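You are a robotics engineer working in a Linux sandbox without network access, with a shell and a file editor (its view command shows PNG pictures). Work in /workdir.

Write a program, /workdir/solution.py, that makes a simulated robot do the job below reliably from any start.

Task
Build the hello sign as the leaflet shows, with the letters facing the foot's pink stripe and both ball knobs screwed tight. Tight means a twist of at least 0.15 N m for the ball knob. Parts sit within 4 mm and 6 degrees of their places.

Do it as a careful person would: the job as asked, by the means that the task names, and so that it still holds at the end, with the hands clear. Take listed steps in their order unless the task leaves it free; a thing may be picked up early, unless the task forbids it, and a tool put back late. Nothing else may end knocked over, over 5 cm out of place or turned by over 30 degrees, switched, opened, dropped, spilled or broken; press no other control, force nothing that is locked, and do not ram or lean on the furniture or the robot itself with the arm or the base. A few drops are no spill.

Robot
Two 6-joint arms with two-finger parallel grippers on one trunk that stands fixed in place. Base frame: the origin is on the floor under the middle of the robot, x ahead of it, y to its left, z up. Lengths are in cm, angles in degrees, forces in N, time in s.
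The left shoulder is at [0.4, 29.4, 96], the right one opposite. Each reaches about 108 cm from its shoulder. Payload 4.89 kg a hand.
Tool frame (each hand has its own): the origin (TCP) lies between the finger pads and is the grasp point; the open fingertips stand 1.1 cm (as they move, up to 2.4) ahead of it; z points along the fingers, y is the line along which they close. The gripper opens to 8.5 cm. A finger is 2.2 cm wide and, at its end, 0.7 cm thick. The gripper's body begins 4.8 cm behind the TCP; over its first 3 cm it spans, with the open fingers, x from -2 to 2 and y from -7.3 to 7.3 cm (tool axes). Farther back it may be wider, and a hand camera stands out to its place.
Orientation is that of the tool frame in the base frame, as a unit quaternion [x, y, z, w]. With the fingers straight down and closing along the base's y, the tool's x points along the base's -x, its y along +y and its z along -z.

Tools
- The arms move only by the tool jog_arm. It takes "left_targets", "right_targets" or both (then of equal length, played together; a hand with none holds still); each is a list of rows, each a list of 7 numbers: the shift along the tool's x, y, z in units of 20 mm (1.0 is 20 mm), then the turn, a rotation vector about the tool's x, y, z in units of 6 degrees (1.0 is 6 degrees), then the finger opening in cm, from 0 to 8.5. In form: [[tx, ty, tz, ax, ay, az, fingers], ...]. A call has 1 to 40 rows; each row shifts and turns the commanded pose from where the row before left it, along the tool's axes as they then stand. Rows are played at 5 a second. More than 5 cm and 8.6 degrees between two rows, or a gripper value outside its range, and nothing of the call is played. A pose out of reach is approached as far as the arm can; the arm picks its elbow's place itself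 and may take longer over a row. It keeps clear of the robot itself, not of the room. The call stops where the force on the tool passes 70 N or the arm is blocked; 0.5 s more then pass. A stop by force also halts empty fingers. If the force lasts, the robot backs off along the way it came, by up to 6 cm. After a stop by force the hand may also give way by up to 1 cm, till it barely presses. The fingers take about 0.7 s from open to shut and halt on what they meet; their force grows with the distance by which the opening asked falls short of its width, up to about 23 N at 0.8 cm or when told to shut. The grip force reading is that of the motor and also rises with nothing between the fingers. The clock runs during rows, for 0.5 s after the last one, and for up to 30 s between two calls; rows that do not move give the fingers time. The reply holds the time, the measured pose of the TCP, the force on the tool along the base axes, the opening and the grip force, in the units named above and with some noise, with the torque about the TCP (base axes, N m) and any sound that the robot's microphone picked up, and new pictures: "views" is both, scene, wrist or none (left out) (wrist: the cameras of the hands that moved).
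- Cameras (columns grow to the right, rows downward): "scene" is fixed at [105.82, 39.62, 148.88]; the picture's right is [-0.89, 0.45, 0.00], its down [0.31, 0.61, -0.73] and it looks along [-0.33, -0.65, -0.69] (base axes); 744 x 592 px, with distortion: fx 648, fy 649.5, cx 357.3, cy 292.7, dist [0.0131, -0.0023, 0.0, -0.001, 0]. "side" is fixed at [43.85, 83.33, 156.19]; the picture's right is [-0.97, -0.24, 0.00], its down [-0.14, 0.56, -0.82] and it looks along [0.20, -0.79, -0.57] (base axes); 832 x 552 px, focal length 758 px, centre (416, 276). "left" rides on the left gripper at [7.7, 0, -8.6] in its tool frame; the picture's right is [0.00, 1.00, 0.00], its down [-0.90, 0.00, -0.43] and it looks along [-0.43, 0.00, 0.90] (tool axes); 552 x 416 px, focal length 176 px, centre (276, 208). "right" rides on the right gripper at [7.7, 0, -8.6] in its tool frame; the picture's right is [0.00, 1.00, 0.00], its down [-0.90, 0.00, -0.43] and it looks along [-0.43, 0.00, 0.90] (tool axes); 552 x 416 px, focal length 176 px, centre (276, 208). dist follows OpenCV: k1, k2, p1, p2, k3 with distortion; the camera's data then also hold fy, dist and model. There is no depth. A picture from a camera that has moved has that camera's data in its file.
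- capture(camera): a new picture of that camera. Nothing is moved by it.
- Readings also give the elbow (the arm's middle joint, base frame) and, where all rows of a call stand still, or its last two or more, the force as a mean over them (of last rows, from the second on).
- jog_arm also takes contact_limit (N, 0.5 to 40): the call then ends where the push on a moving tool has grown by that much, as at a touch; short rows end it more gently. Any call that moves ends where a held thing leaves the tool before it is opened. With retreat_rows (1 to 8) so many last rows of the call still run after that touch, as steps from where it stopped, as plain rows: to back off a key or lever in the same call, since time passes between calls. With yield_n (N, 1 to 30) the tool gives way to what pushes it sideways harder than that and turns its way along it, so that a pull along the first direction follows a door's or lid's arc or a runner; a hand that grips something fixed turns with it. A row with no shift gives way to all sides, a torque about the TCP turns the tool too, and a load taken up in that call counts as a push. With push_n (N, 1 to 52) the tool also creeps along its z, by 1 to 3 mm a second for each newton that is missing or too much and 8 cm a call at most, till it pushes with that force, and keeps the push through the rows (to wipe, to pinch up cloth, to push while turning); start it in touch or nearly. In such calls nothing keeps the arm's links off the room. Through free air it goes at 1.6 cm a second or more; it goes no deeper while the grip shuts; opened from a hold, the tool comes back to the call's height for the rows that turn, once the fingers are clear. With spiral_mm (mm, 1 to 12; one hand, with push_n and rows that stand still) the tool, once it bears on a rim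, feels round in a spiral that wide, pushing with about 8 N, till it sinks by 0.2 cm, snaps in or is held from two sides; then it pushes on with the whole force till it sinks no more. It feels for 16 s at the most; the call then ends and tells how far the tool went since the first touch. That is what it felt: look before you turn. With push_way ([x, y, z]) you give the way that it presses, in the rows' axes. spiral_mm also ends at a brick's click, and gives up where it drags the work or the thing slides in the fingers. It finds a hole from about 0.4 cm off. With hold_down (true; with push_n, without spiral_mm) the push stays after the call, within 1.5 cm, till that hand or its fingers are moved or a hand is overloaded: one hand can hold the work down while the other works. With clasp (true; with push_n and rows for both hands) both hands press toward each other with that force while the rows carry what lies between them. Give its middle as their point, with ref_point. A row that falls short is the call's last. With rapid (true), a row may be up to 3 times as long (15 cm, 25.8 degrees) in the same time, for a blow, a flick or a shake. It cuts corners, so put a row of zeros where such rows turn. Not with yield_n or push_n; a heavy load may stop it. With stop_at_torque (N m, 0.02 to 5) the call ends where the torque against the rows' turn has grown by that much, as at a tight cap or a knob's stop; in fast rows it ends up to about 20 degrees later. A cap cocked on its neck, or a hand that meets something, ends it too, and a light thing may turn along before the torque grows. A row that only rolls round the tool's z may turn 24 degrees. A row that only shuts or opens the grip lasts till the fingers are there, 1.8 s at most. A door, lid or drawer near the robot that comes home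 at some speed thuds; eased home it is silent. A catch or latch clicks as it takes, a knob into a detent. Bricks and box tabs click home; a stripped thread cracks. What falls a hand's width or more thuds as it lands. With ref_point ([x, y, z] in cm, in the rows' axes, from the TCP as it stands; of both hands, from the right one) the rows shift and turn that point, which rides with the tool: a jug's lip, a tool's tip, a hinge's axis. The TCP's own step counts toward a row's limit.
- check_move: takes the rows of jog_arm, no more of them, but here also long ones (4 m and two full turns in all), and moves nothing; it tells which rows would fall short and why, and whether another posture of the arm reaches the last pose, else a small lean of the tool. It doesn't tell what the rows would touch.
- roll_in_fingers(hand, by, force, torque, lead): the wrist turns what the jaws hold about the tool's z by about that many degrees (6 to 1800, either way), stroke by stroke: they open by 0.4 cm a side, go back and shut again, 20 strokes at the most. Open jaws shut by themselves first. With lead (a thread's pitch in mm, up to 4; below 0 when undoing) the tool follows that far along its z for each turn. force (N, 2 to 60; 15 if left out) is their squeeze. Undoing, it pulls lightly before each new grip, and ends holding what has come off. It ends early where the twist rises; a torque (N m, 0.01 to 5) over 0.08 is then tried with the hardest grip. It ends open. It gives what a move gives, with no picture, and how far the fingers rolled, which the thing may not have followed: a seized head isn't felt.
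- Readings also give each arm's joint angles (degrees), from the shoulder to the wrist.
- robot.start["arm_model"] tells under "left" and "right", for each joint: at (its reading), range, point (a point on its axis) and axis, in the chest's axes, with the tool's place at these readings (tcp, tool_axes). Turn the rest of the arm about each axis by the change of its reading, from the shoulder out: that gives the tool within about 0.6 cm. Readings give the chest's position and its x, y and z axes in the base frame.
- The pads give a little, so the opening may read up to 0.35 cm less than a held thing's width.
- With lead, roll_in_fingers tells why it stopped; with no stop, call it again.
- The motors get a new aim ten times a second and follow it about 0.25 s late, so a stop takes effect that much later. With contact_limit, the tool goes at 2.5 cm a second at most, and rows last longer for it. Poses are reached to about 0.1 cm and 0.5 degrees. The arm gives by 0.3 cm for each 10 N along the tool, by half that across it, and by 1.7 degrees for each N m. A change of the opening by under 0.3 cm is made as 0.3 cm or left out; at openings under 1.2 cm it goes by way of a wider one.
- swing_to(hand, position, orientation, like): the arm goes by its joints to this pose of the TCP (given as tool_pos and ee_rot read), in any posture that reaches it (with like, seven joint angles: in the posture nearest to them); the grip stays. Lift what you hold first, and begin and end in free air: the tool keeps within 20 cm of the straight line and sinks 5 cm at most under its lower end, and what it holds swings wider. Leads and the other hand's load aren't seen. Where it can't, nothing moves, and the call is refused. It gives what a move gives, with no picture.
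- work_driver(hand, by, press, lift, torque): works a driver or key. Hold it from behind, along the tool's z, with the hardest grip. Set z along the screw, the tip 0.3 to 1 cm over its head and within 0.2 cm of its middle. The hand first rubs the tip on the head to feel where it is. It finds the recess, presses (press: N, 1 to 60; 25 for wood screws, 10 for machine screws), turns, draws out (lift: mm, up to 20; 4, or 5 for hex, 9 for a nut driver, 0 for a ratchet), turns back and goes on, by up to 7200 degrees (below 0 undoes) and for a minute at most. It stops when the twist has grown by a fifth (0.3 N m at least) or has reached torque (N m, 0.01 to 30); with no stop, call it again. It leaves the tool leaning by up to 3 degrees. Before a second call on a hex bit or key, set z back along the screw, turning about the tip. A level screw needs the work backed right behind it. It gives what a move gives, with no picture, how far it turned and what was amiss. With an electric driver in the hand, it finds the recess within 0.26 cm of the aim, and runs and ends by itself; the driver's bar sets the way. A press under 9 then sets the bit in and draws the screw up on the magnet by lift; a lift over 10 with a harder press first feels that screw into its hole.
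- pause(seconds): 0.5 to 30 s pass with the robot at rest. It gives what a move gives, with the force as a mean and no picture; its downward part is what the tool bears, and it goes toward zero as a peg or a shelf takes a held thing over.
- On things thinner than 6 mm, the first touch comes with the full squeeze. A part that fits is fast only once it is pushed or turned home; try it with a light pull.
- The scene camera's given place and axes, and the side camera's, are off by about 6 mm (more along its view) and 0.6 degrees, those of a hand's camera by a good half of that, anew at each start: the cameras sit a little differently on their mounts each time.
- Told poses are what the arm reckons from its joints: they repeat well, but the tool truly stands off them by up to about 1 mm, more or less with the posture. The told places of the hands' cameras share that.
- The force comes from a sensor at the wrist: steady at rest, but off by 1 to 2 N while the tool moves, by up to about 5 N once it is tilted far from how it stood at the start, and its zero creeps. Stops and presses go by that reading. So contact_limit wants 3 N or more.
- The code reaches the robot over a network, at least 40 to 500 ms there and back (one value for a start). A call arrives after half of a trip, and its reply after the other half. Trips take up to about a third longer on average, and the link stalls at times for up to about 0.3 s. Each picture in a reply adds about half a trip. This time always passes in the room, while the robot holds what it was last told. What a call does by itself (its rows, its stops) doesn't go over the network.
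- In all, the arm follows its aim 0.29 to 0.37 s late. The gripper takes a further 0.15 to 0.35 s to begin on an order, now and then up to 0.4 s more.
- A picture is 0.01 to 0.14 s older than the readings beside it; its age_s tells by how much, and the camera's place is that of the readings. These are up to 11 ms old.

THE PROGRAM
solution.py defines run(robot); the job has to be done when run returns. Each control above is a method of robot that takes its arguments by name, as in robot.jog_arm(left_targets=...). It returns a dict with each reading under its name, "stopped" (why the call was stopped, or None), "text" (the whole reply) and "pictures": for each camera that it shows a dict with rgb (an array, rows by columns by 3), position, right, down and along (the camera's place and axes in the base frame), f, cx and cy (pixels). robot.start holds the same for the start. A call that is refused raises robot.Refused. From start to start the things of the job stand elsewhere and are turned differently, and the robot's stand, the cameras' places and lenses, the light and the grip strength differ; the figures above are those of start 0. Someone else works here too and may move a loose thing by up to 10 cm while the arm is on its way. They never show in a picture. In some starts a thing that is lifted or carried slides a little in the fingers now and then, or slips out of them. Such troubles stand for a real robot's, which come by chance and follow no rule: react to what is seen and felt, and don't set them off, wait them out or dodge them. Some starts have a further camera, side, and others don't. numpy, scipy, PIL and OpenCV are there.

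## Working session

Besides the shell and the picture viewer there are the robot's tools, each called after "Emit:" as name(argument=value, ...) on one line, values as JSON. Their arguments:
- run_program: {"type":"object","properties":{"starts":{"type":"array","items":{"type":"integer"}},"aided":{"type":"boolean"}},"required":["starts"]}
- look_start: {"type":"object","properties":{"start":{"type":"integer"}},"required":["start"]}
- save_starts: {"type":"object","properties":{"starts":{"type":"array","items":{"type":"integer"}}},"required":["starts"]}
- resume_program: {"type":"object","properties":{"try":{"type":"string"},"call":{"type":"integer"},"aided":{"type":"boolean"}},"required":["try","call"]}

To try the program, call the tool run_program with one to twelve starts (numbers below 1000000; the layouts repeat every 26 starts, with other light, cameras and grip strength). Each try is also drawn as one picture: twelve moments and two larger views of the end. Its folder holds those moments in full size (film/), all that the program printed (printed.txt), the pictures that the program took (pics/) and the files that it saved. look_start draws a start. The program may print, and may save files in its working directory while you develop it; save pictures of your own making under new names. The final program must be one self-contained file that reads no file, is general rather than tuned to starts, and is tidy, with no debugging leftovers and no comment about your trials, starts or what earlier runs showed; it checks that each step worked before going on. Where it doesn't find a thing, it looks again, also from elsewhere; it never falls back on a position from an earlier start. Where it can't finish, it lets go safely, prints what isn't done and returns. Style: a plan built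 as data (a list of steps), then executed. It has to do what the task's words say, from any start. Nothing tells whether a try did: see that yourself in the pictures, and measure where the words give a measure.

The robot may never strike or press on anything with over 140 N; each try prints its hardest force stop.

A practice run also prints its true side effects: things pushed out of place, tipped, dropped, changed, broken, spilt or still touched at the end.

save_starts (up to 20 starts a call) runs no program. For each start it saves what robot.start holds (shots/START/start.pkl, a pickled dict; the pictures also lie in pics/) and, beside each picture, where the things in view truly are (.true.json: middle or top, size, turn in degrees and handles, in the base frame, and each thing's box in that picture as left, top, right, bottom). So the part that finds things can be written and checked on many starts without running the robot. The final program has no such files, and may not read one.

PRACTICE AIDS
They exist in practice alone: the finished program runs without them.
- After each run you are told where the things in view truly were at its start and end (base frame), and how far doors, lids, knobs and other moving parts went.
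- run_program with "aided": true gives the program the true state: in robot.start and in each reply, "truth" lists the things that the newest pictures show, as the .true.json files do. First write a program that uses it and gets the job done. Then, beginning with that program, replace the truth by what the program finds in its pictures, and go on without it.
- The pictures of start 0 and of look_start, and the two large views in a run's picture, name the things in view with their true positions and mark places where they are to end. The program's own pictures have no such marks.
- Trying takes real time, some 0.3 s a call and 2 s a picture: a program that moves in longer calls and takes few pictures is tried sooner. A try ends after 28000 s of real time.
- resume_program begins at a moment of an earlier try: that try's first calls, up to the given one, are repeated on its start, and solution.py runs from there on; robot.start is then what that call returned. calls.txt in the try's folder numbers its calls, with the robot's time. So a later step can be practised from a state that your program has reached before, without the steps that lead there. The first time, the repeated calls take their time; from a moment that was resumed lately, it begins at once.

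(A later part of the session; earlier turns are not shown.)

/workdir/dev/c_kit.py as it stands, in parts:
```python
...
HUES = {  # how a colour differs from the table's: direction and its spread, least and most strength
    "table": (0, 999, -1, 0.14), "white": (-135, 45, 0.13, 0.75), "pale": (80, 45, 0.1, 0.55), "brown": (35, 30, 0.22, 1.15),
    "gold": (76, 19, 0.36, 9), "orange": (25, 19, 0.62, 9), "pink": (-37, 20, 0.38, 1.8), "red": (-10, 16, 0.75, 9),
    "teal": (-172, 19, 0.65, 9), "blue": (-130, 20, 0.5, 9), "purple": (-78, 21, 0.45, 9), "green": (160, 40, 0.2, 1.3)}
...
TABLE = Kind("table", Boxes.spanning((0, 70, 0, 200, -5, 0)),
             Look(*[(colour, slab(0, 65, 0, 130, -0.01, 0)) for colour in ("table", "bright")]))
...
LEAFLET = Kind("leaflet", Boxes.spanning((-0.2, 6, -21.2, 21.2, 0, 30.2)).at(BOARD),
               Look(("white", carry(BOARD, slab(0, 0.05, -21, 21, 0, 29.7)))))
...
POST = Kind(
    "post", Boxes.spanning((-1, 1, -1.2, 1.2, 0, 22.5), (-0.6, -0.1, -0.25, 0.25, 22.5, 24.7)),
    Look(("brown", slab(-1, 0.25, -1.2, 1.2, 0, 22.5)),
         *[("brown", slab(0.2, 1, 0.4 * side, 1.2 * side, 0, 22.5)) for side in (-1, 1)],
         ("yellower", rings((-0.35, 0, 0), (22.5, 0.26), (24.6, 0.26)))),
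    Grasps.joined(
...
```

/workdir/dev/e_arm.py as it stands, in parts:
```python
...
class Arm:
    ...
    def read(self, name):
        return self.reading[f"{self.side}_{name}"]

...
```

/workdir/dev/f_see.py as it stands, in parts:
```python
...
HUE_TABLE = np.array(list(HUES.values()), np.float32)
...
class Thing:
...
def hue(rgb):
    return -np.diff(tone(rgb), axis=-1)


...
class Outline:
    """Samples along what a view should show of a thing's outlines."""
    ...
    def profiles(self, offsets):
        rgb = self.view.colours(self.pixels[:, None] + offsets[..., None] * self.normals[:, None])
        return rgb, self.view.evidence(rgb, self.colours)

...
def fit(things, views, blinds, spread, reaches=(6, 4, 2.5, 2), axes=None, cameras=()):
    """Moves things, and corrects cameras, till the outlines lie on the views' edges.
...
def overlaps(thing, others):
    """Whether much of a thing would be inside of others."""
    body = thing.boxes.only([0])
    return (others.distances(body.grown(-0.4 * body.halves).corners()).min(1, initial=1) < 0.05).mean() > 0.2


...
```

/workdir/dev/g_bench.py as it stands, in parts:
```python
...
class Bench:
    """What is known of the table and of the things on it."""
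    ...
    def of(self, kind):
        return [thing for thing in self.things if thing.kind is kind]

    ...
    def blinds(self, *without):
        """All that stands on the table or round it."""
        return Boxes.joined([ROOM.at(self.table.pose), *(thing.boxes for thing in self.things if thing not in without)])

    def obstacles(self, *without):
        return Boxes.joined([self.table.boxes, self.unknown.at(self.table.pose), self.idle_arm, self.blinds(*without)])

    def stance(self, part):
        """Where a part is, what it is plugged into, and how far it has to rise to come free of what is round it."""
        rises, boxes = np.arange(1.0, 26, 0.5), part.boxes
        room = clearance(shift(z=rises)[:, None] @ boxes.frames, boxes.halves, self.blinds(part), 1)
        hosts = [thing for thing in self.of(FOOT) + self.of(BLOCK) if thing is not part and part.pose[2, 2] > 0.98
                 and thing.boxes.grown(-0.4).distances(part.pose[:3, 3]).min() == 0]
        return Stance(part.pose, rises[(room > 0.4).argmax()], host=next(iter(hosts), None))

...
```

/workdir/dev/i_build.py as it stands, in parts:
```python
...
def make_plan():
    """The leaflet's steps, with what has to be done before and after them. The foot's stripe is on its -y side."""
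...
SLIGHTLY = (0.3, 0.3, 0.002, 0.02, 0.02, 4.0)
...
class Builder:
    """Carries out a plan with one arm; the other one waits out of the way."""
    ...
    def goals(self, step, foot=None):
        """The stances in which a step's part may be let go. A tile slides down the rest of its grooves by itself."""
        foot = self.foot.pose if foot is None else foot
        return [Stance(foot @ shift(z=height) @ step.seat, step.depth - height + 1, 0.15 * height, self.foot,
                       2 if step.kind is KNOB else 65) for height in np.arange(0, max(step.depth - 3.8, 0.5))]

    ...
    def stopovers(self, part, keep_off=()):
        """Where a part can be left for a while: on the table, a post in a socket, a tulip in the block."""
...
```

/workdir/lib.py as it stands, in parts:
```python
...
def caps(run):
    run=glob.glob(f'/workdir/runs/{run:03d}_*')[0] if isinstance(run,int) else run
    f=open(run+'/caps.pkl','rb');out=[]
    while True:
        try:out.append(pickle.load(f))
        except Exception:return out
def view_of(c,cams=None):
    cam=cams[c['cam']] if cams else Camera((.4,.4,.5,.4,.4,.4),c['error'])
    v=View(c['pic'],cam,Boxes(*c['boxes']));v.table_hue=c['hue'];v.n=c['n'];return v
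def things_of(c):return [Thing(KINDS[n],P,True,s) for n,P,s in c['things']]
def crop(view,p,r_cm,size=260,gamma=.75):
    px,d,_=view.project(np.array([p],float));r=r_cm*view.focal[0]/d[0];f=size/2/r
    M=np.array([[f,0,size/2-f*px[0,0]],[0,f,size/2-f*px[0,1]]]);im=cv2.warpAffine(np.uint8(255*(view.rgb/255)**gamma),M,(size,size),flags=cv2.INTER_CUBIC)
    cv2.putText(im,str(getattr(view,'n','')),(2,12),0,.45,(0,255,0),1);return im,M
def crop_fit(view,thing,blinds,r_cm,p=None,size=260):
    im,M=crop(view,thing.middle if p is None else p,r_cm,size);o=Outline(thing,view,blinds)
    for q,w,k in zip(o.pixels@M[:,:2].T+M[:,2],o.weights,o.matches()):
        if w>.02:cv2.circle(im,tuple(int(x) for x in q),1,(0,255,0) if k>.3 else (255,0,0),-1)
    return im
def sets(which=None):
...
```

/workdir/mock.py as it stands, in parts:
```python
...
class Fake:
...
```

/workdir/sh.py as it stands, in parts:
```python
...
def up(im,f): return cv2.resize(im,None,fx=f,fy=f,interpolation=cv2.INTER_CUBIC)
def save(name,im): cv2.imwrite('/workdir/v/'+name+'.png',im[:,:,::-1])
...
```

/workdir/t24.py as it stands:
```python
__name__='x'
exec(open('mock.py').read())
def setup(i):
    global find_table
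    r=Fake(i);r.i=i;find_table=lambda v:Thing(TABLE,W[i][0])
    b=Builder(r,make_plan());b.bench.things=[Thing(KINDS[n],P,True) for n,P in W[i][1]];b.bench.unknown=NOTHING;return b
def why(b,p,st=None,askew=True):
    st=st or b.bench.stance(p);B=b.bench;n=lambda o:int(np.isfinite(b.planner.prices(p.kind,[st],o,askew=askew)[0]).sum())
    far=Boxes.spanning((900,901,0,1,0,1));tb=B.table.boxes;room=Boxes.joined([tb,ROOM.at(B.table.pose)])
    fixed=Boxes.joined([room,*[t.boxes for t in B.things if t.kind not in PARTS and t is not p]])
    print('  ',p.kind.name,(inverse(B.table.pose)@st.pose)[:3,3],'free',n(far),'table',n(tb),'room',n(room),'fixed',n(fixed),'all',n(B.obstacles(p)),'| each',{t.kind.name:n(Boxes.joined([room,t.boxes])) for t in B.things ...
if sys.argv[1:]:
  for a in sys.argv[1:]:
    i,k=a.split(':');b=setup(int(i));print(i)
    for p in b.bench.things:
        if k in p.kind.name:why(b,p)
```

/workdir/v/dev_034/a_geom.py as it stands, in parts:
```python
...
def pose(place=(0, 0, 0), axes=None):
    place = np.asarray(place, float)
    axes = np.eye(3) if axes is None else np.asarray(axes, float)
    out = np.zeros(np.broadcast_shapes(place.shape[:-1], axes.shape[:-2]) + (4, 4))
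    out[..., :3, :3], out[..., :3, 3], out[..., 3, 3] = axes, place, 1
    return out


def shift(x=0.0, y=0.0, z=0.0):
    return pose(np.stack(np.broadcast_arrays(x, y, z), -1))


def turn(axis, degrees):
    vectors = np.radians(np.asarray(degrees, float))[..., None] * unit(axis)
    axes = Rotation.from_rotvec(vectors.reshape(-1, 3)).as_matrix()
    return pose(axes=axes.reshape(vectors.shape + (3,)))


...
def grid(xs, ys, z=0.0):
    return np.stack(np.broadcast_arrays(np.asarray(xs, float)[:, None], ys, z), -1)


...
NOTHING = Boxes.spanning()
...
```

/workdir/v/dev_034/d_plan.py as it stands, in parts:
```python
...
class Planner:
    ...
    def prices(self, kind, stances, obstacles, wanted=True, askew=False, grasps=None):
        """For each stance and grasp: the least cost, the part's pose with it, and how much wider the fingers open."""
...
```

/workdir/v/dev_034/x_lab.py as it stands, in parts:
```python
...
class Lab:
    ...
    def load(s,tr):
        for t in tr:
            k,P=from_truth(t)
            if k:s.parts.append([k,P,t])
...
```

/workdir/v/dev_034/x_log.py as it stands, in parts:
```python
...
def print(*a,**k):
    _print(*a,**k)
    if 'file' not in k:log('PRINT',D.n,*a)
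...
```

View /workdir/v/a.png

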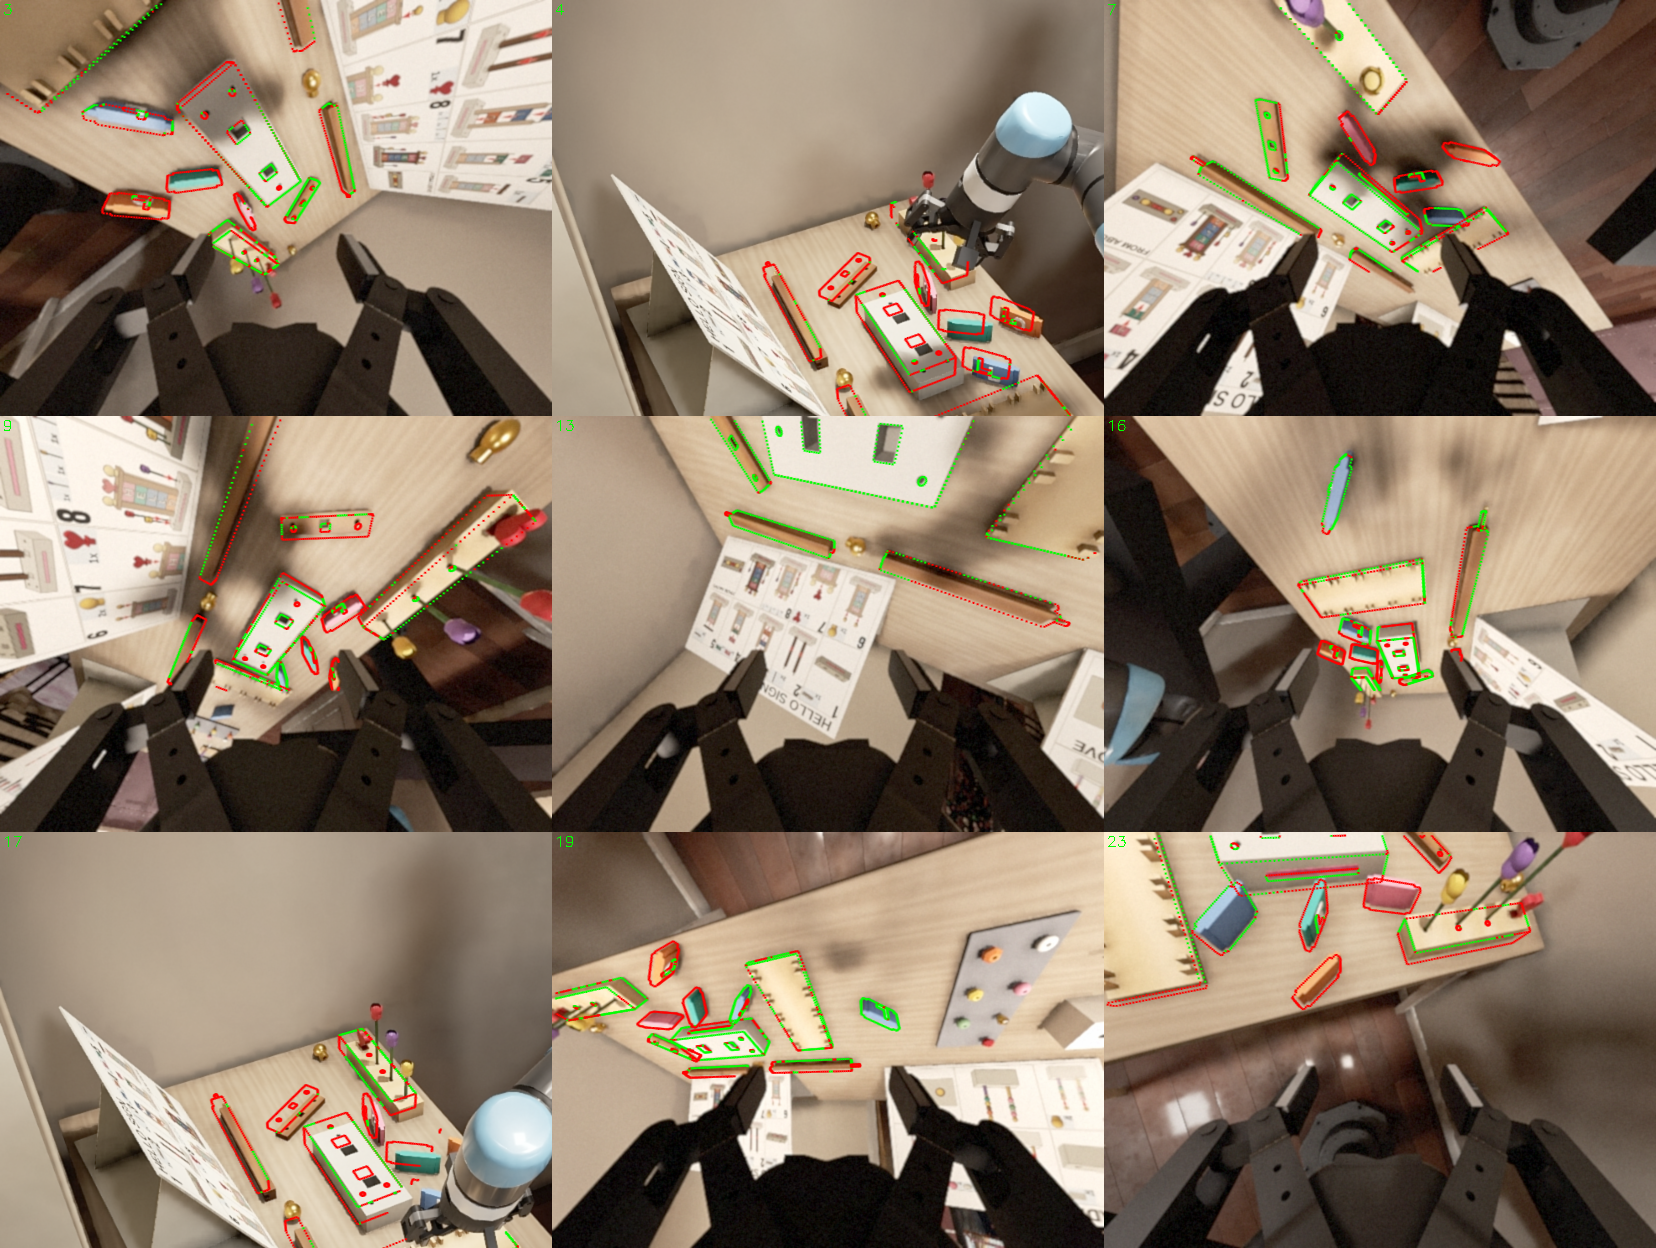

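```bash
cd /workdir; python3 lg.py 36_18 100 192 | cut -c1-150 | grep -v "follow\|capture\|grip<"; cat > t43.py <<'E'
exec(open('lib.py').read())
C={c['n']:c for c in caps('/workdir/runs/036_start18')};ims=[]
print([n for n in C if n>100])
for n in (106,108,111):
    c=C[n];b=Bench(Thing(TABLE,c['table']));b.things=things_of(c);p=max(b.of(POST),key=lambda t:t.pose[2,2]);ims.append(crop_fit(view_of(c),p,b.blinds(p),14,size=330))
for n in [n for n in C if 138<n<192 and C[n]['cam']!='scene'][:12]:
    c=C[n];b=Bench(Thing(TABLE,c['table']));b.things=things_of(C[max(C)]);p=min(b.of(POST),key=lambda t:t.pose[2,2]);ims.append(crop(view_of(c),p.middle,13,size=330)[0])
sh.save('a',sh.grid(ims,5))
E
python3 t43.py
```

```text
== ns/036_start18
100 line<lower<feel_in<enter<put 10 {cl: 3} 297.7 [48.18, -61.76, 92.57] [-0.3, 0.0, 0.7] 2.0 stopped in row 10 TOUCH
101 line<lower<put<build_in<do 6 {cl: 5} 299.7 [48.11, -61.81, 89.98] [-1.1, -0.7, 4.2] 2.0
103 line<release<put<build_in<do 3 303.4 [50.35, -63.99, 93.09] [-1.2, 0.3, 0.1] 3.2
REFIT 106 confirm post False like 57 0.13 moved 0.00 0.0 | [-0.03 -0.08 -0.05] yaw -0 tilt 0/0 -> [-0.03 -0.08 -0.05] yaw -0 tilt 0/0
REFIT 108 confirm post False like 129 0.29 moved 0.00 0.0 | [-0.03 -0.08 -0.05] yaw -0 tilt 0/0 -> [-0.03 -0.08 -0.05] yaw -0 tilt 0/0
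REFIT 111 confirm post False like 173 0.27 moved 0.00 0.0 | [-0.03 -0.08 -0.05] yaw -0 tilt 0/0 -> [-0.03 -0.08 -0.05] yaw -0 tilt 0/0
PRINT 111 plug in the left post: the post is not seen in its place.
REFIT 114 confirm post True like 49 0.36 moved 0.01 0.1 | [-0.03 -0.08 -0.05] yaw -0 tilt 0/0 -> [-0.04 -0.07 -0.06] yaw -0 tilt 0/0
STEP 114 plug in the right post t 326.1 cpu 103
REFIT 119 check_bench post True like 170 0.73 moved 0.06 0.2 | [0.08 -0.11 -0.16] yaw -0 tilt 90/90 -> [0.09 -0.07 -0.16] yaw -0 tilt 90/90
CARRY 119 post table cost 13.3 g 71 2.0 slants 3 0 wider 0.2 to [69.83 -30.77 75.19]
120 line<take<carry 3 {cl: 8} 342.1 [72.84, -54.43, 76.85] [-0.6, -0.7, -0.3] 3.51
122 line<lift<carry 1 345.0 [72.81, -54.41, 77.81] [-1.4, -1.1, -1.8] 2.0
126 line<lower<set_down<put<bring 4 {cl: 3.5} 358.2 [73.5, -44.33, 76.78] [-0.5, 0.5, 0.0] 2.0 stopped in row 4 TOUCH
128 line<release<set_down<put<bring 3 361.5 [73.47, -44.33, 81.31] [0.4, -1.5, -1.7] 3.2
REFIT 133 check_bench post True like 204 0.86 moved 0.15 0.2 | [-0.09 -0.21 -0.01] yaw -0 tilt 90/90 -> [-0.02 -0.12 -0.01] yaw -0 tilt 90/90
CARRY 133 post last cost 3.0 g 130 2.0 slants 45 45 wider 0.0 to [41.5 -66.42 74.6 ]
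134 line<take<carry 3 {cl: 8} 375.0 [75.4, -51.52, 76.69] [-1.2, -0.5, 0.4] 3.2
136 line<lift<carry 1 377.9 [75.4, -51.52, 77.72] [-1.3, -1.4, -0.3] 2.0
PRINT 138 plug in the right post: stopped in row 1 (right hand): the held thing left the tool
140 line<free_hand<do 3 {cl: 15} 385.7 [72.49, -59.71, 97.73] [0.2, -0.7, -0.6] 0.6
FIND 144 post 2 lead 1 like 192 0.80 [76.88 -58.37 75.2 ] [0.36 2.22 0.2 ] yaw -90 tilt 90/90
FIND 147 post 3 lead 2 like 235 0.79 [76.82 -58.48 75.2 ] [-0.05 -0.06 0.2 ] yaw 90 tilt 90/90
FIND 151 post 4 lead 3 like 295 0.80 [76.8 -58.37 75.2 ] [-0.08 0.04 0.2 ] yaw 90 tilt 90/90
FIND 154 post 5 lead 3 like 371 0.79 [76.78 -58.35 75.2 ] [-0.1 0.06 0.2 ] yaw 89 tilt 90/90
DOUBT 159 ['L']
REFIT 159 check_bench post True like 125 0.68 moved 0.10 0.1 | [-0.1 0.06 0.2 ] yaw 89 tilt 90/90 -> [-0.15 0.16 0.2 ] yaw 89 tilt 90/90
FIND 163 L 3 lead 0 like 150 0.97 [82.24 -65.59 74.5 ] [0.04 -0.09 -0.2 ] yaw -180 tilt 90/90
FIND 166 L 4 lead 0 like 228 0.96 [82.21 -65.58 74.5 ] [0.01 -0.08 -0.2 ] yaw -179 tilt 90/90
FIND 168 L 5 lead 0 like 306 0.98 [82.15 -65.58 74.5 ] [-0.05 -0.08 -0.2 ] yaw -180 tilt 90/90
FIND 171 L 6 lead 0 like 385 0.99 [82.16 -65.59 74.5 ] [-0.04 -0.09 -0.2 ] yaw 0 tilt 90/90
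REFIT 176 check_bench post True like 132 0.79 moved 0.22 0.5 | [-0.15 0.16 0.2 ] yaw 89 tilt 90/90 -> [-0.13 -0. 0.2 ] yaw 89 tilt 90/90
CARRY 176 post table cost 10.9 g 59 2.0 slants 0 0 wider 0.0 to [77.43 -58.21 75.2 ]
177 line<take<carry 3 {cl: 8} 472.6 [76.32, -61.14, 76.6] [0.3, -1.1, -0.2] 3.2
180 line<release<take<carry 3 477.7 [76.32, -61.14, 81.14] [0.0, -1.2, -1.2] 3.64
PRINT 180 plug in the right post: the post is not in the fingers as it should be.
182 line<free_hand<do 3 {cl: 15} 482.0 [76.29, -61.18, 85.62] [0.5, -0.8, -1.0] 4.24
FIND 185 post 2 lead 8 like 130 0.90 [76.77 -58.44 75. ] [-0.01 -0.03 -0. ] yaw -103 tilt 90/90
FIND 188 post 3 lead 8 like 165 0.75 [76.78 -58.41 75. ] [-0.01 0. -0. ] yaw -104 tilt 90/90
FIND 191 post 4 lead 19 like 241 0.67 [76.8 -58.44 74.99] [0.02 -0.02 -0.01] yaw -90 tilt 90/90
PRINT 191 plug in the right post: the hand cannot get at the post.
PRINT 191 plug in the right post: the hand cannot get at the post.
PRINT 191 plug in the right post: the hand cannot get at the post.
PRINT 191 plug in the right post: the hand cannot get at the post.
PRINT 192 Not done: plug in the right post; slide in the O; slide in the L; slide in the L; slide in the E; slide in the H; put on the top rail; screw
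END 192 535.2 cpu 249
[106, 108, 111, 114, 118, 119, 132, 133, 143, 144, 147, 151, 154, 158, 159, 163, 166, 168, 171, 175, 176, 184, 185, 188, 191]
```

View /workdir/v/a.png

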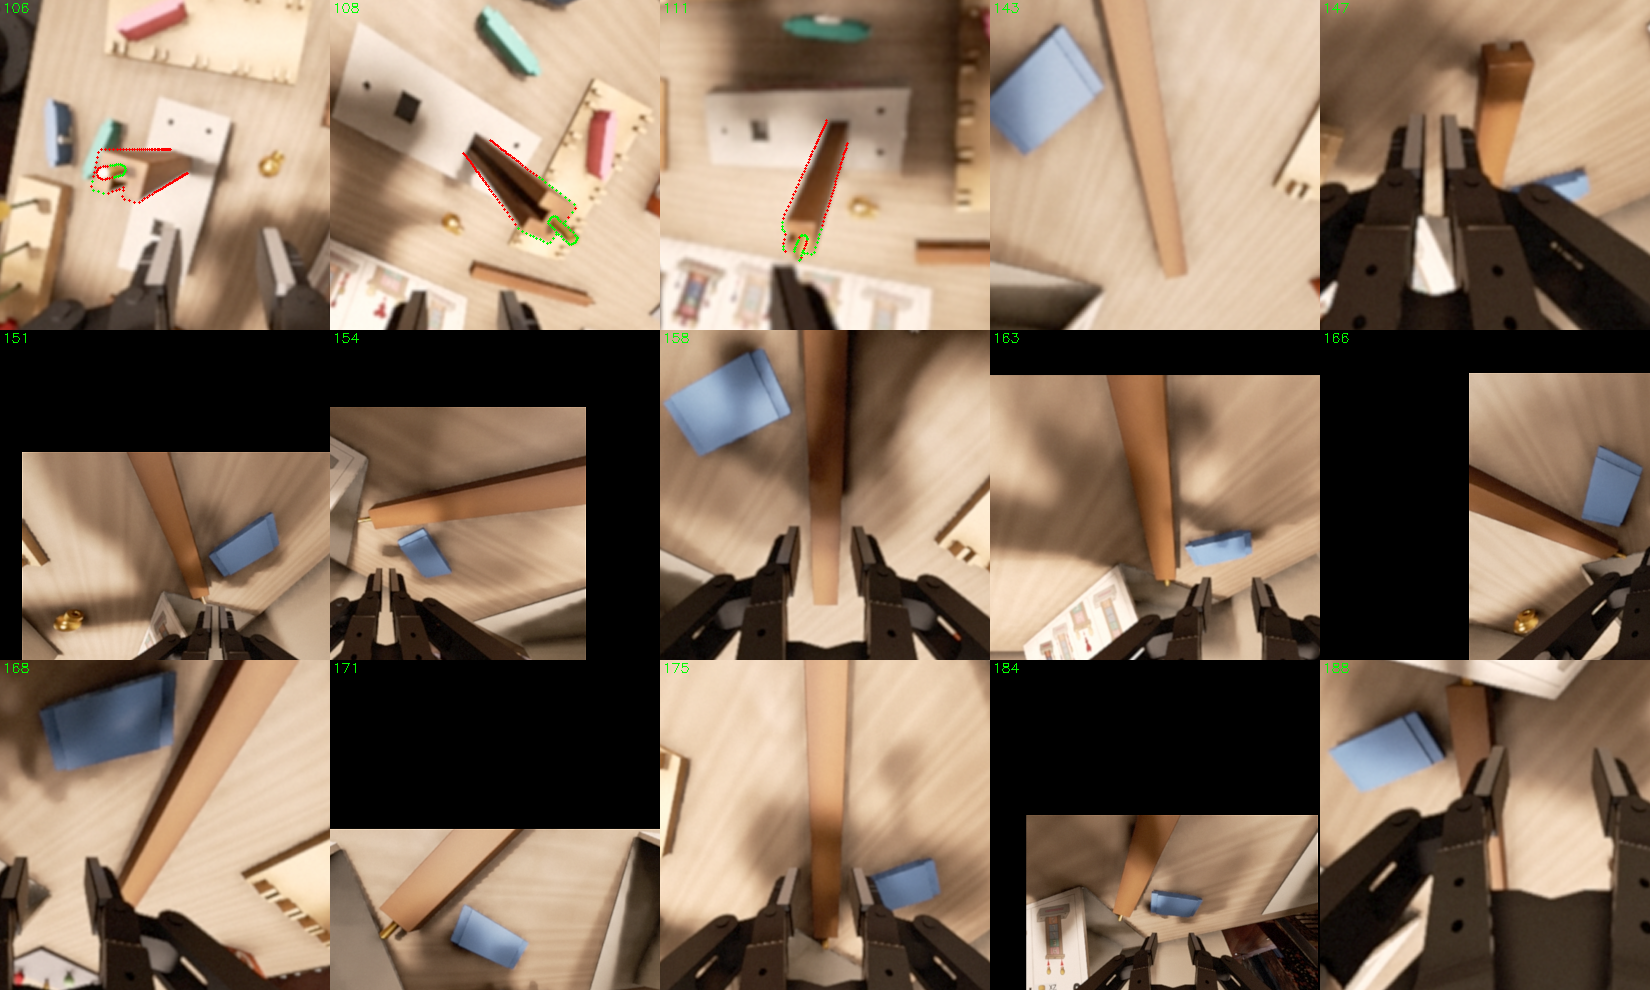

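```bash
cd /workdir; cat > t44.py <<'E'
exec(open('lib.py').read())
def stats(t,v,bl):
    o=Outline(t,v,bl)
    if o.weights.sum()<15:return None
    d=np.clip(o.halves,1,np.maximum(2,.25*np.linalg.norm(o.gains,axis=1)));rgb,ev=o.profiles(d[:,None]*(-1,1));a=np.clip(ev[:,0]-ev[:,1],-1,1)
    H=HUE_TABLE[np.minimum(o.colours,len(HUES)-1)];dr=np.stack([np.cos(np.radians(H[:,0])),np.sin(np.radians(H[:,0]))],1);h=hue(rgb)
    lin=np.clip(((h[:,0]-h[:,1])*dr).sum(1)/(1.2*H[:,2]+.05),-1,1);lin=np.where(o.colours<len(HUES),lin,a)
    w=o.weights/(o.weights.sum()+1);return [w@a,w@lin,w@(a+lin)/2]
R={};rng=np.random.default_rng(0)
def add(b,V):
    for v in V:
        for t in b.things:
            if t.kind is LEAFLET:continue
            bl=b.blinds(t);t=Thing(t.kind,t.pose);fit([t],[v],lambda _:bl,(.15,.15,.1,.5,.5,1),(2.5,2));s=stats(t,v,bl)
            w=Thing(t.kind,pose(rng.uniform(3,10)*turn(Z,rng.uniform(0,360))[:3,0])@t.pose);fit([w],[v],lambda _:bl,SLIGHTLY);u=None if overlaps(w,bl) else stats(w,v,bl)
            if s:R.setdefault(t.kind.name,[[],[]])[0].append(s)
            if s and u:R[t.kind.name][1].append(u)
for n,V,b in sets([3,27,30,31,32,34,35]):add(b,V[:12:2])
for r,a,z in (('036_start18',76,137),('036_start4',110,612),('033_start3',40,420)):
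    for c in [c for c in caps('/workdir/runs/'+r) if a<c['n']<z and not c['held']][::3]:
        b=Bench(Thing(TABLE,c['table']));b.things=things_of(c);add(b,[view_of(c)])
for k,(g,w) in R.items():
    g,w=np.array(g),np.array(w);print(f'{k:13}{len(g):4}',*[f'| {np.percentile(g[:,i],[2,10,50])} bad {np.percentile(w[:,i],[50,90,98])}' for i in range(3)])
E
cat > t45.py <<'E'
import sys;argv=sys.argv;sys.argv=argv[:1]
exec(open('t24.py').read())
def at(run,n,start):
    global find_table
    c=max([c for c in caps('/workdir/runs/'+run) if c['n']<=n],key=lambda c:c['n']);r=Fake(start);r.start=pickle.load(open(f'/workdir/runs/{run}/start.pkl','rb'));r.r=dict(r.start);r.i=start
    find_table=lambda v:Thing(TABLE,c['table']);b=Builder(r,make_plan());b.bench.things=things_of(c);b.bench.unknown=NOTHING;return b,c
if len(argv)==1:
    b,c=at('036_start18',191,18);p=min(b.bench.of(POST),key=lambda t:t.pose[2,2]);p.pose=pose([76.8,-58.44,75])@turn(Z,81+90)@turn(Y,90)@shift(z=-11.25)
    print(p.pose, [t for t in c['truth'] if 'post' in t['name']])
    why(b,p);step=[s for s in b.steps if s.kind is POST][1];ob=b.bench.obstacles(p)
    for name,st in (('goal',b.goals(step)),('stop',b.stopovers(p))):
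        pr=b.planner.prices(POST,st,ob)[0];f=np.isfinite(pr);print(name,len(st),[(s.host is not None) for s in st].count(True),{w:int(f[:,POST.grasps.widths==w].any(0).sum()) for w in (2.,2.4)})
    pr=b.planner.prices(POST,[b.bench.stance(p)],ob,askew=True)[0][0];print('take',np.flatnonzero(np.isfinite(pr)))
    st=[s for s in b.stopovers(p) if s.host];print([np.flatnonzero(np.isfinite(x)&(POST.grasps.widths==2.4)) for x in b.planner.prices(POST,st,ob)[0]])
    sh.save('a',sh.up(np.zeros((1,1,3),np.uint8),1))
E
python3 t44.py > v/o3.txt 2>&1 & python3 t45.py; wait; cat v/o3.txt
```

```text
[[ -0.    -0.16  -0.99  87.91]
 [  0.    -0.99   0.16 -60.2 ]
 [ -1.     0.     0.    75.  ]
 [  0.     0.     0.     1.  ]] [{'name': 'grooved post', 'centre': [76.6, -59.5, 75.0], 'size': [2.0, 2.4, 24.7], 'yaw': 81.0, 'tilt': 90, 'foot_top_z': [74.0, 76.0]}, {'name': 'grooved post', 'centre': [47.1, -60.6, 87.0], 'size': [2.0, 2.4, 24.7], 'yaw': -134.0, 'tilt': 0, 'foot_top_z': [74.6, 99.3]}]
   post [49.21 68.01  1.  ] free 93 table 36 room 36 fixed 36 all 23 | each {'post': 25}
goal 1 1 {2.0: 12, 2.4: 12}
stop 131 2 {2.0: 134, 2.4: 12}
take [136 137 138 139 140 141 142 143 162 163 164 165 166 167 168 169 187 188 189 190 191 192 193]
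[array([200, 201, 215, 216, 217, 218, 219, 220, 221, 222, 223, 224]), array([200, 201, 215, 216, 217, 218, 219, 220, 221, 222, 223, 224])]
foot           75 | [0.38 0.56 0.75] bad [0.04 0.18 0.36] | [0.37 0.61 0.77] bad [0.04 0.19 0.35] | [0.36 0.59 0.76] bad [0.04 0.18 0.35]
red tulip      30 | [0.4  0.54 0.67] bad [-0.    0.06  0.21] | [0.6  0.8  0.88] bad [0.   0.14 0.3 ] | [0.55 0.66 0.76] bad [-0.    0.11  0.24]
purple tulip   32 | [0.15 0.6  0.7 ] bad [0.  0.  0.2] | [0.76 0.82 0.93] bad [0.01 0.05 0.23] | [0.46 0.7  0.8 ] bad [0.   0.03 0.22]
yellow tulip   42 | [0.38 0.55 0.73] bad [-0.    0.    0.01] | [0.48 0.74 0.92] bad [-0.    0.03  0.05] | [0.44 0.65 0.81] bad [-0.    0.02  0.03]
heart          19 | [0.47 0.63 0.7 ] bad [0.   0.   0.03] | [0.64 0.74 0.85] bad [-0.    0.01  0.01] | [0.56 0.69 0.77] bad [-0.    0.    0.02]
tulip block    58 | [0.41 0.56 0.76] bad [0.1 0.5 0.6] | [0.5  0.62 0.83] bad [0.13 0.51 0.66] | [0.45 0.6  0.8 ] bad [0.12 0.5  0.63]
tile holder    70 | [0.44 0.53 0.65] bad [0.05 0.25 0.31] | [0.51 0.53 0.7 ] bad [0.05 0.23 0.3 ] | [0.49 0.54 0.68] bad [0.05 0.24 0.3 ]
letter H       50 | [0.48 0.55 0.8 ] bad [0.   0.1  0.31] | [0.67 0.73 0.92] bad [0.   0.14 0.36] | [0.58 0.66 0.86] bad [0.   0.11 0.33]
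letter E       42 | [0.58 0.61 0.8 ] bad [0.   0.07 0.09] | [0.59 0.7  0.84] bad [0.01 0.1  0.12] | [0.59 0.65 0.81] bad [0.01 0.08 0.1 ]
letter L       85 | [0.47 0.6  0.87] bad [0.   0.09 0.25] | [0.49 0.64 0.9 ] bad [-0.    0.12  0.36] | [0.5  0.64 0.89] bad [-0.    0.11  0.31]
letter O       53 | [0.18 0.48 0.68] bad [-0.    0.07  0.17] | [0.3  0.53 0.8 ] bad [0.  0.1 0.2] | [0.22 0.5  0.74] bad [-0.    0.07  0.18]
post          130 | [0.38 0.58 0.78] bad [0.   0.34 0.59] | [0.51 0.69 0.87] bad [0.02 0.42 0.66] | [0.51 0.64 0.83] bad [0.01 0.38 0.61]
rail           47 | [0.42 0.61 0.85] bad [-0.02  0.11  0.53] | [0.49 0.56 0.94] bad [-0.02  0.03  0.56] | [0.49 0.56 0.89] bad [-0.02  0.04  0.54]
knob           85 | [0.55 0.65 0.78] bad [0. 0. 0.] | [0.73 0.8  0.91] bad [-0.01  0.02  0.06] | [0.66 0.72 0.85] bad [-0.01  0.01  0.03]
```

```bash
cd /workdir; wc -l dev/*.py; cat mkd.sh; ls runs | tail -8
```

```text
   182 dev/a_geom.py
    96 dev/b_arm.py
   251 dev/c_kit.py
   239 dev/d_plan.py
    86 dev/e_arm.py
   378 dev/f_see.py
   182 dev/g_bench.py
   163 dev/h_eyes.py
   374 dev/i_build.py
    24 dev/x1.py
    15 dev/x10.py
    22 dev/x11.py
    38 dev/x2.py
    26 dev/x3.py
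    19 dev/x4.py
    27 dev/x5.py
    18 dev/x6.py
    13 dev/x7.py
     9 dev/x8.py
     5 dev/x9.py
    60 dev/x_base.py
    99 dev/x_lab.py
    76 dev/x_log.py
    15 dev/x_resume.py
    28 dev/x_truth.py
  2445 total
#!/bin/bash
./mk.sh a_geom.py b_arm.py c_kit.py d_plan.py e_arm.py f_see.py g_bench.py h_eyes.py i_build.py "$@"
032_start3
033_start0
033_start3
034_start3
035_start3
036_start18
036_start4
036_start5
```

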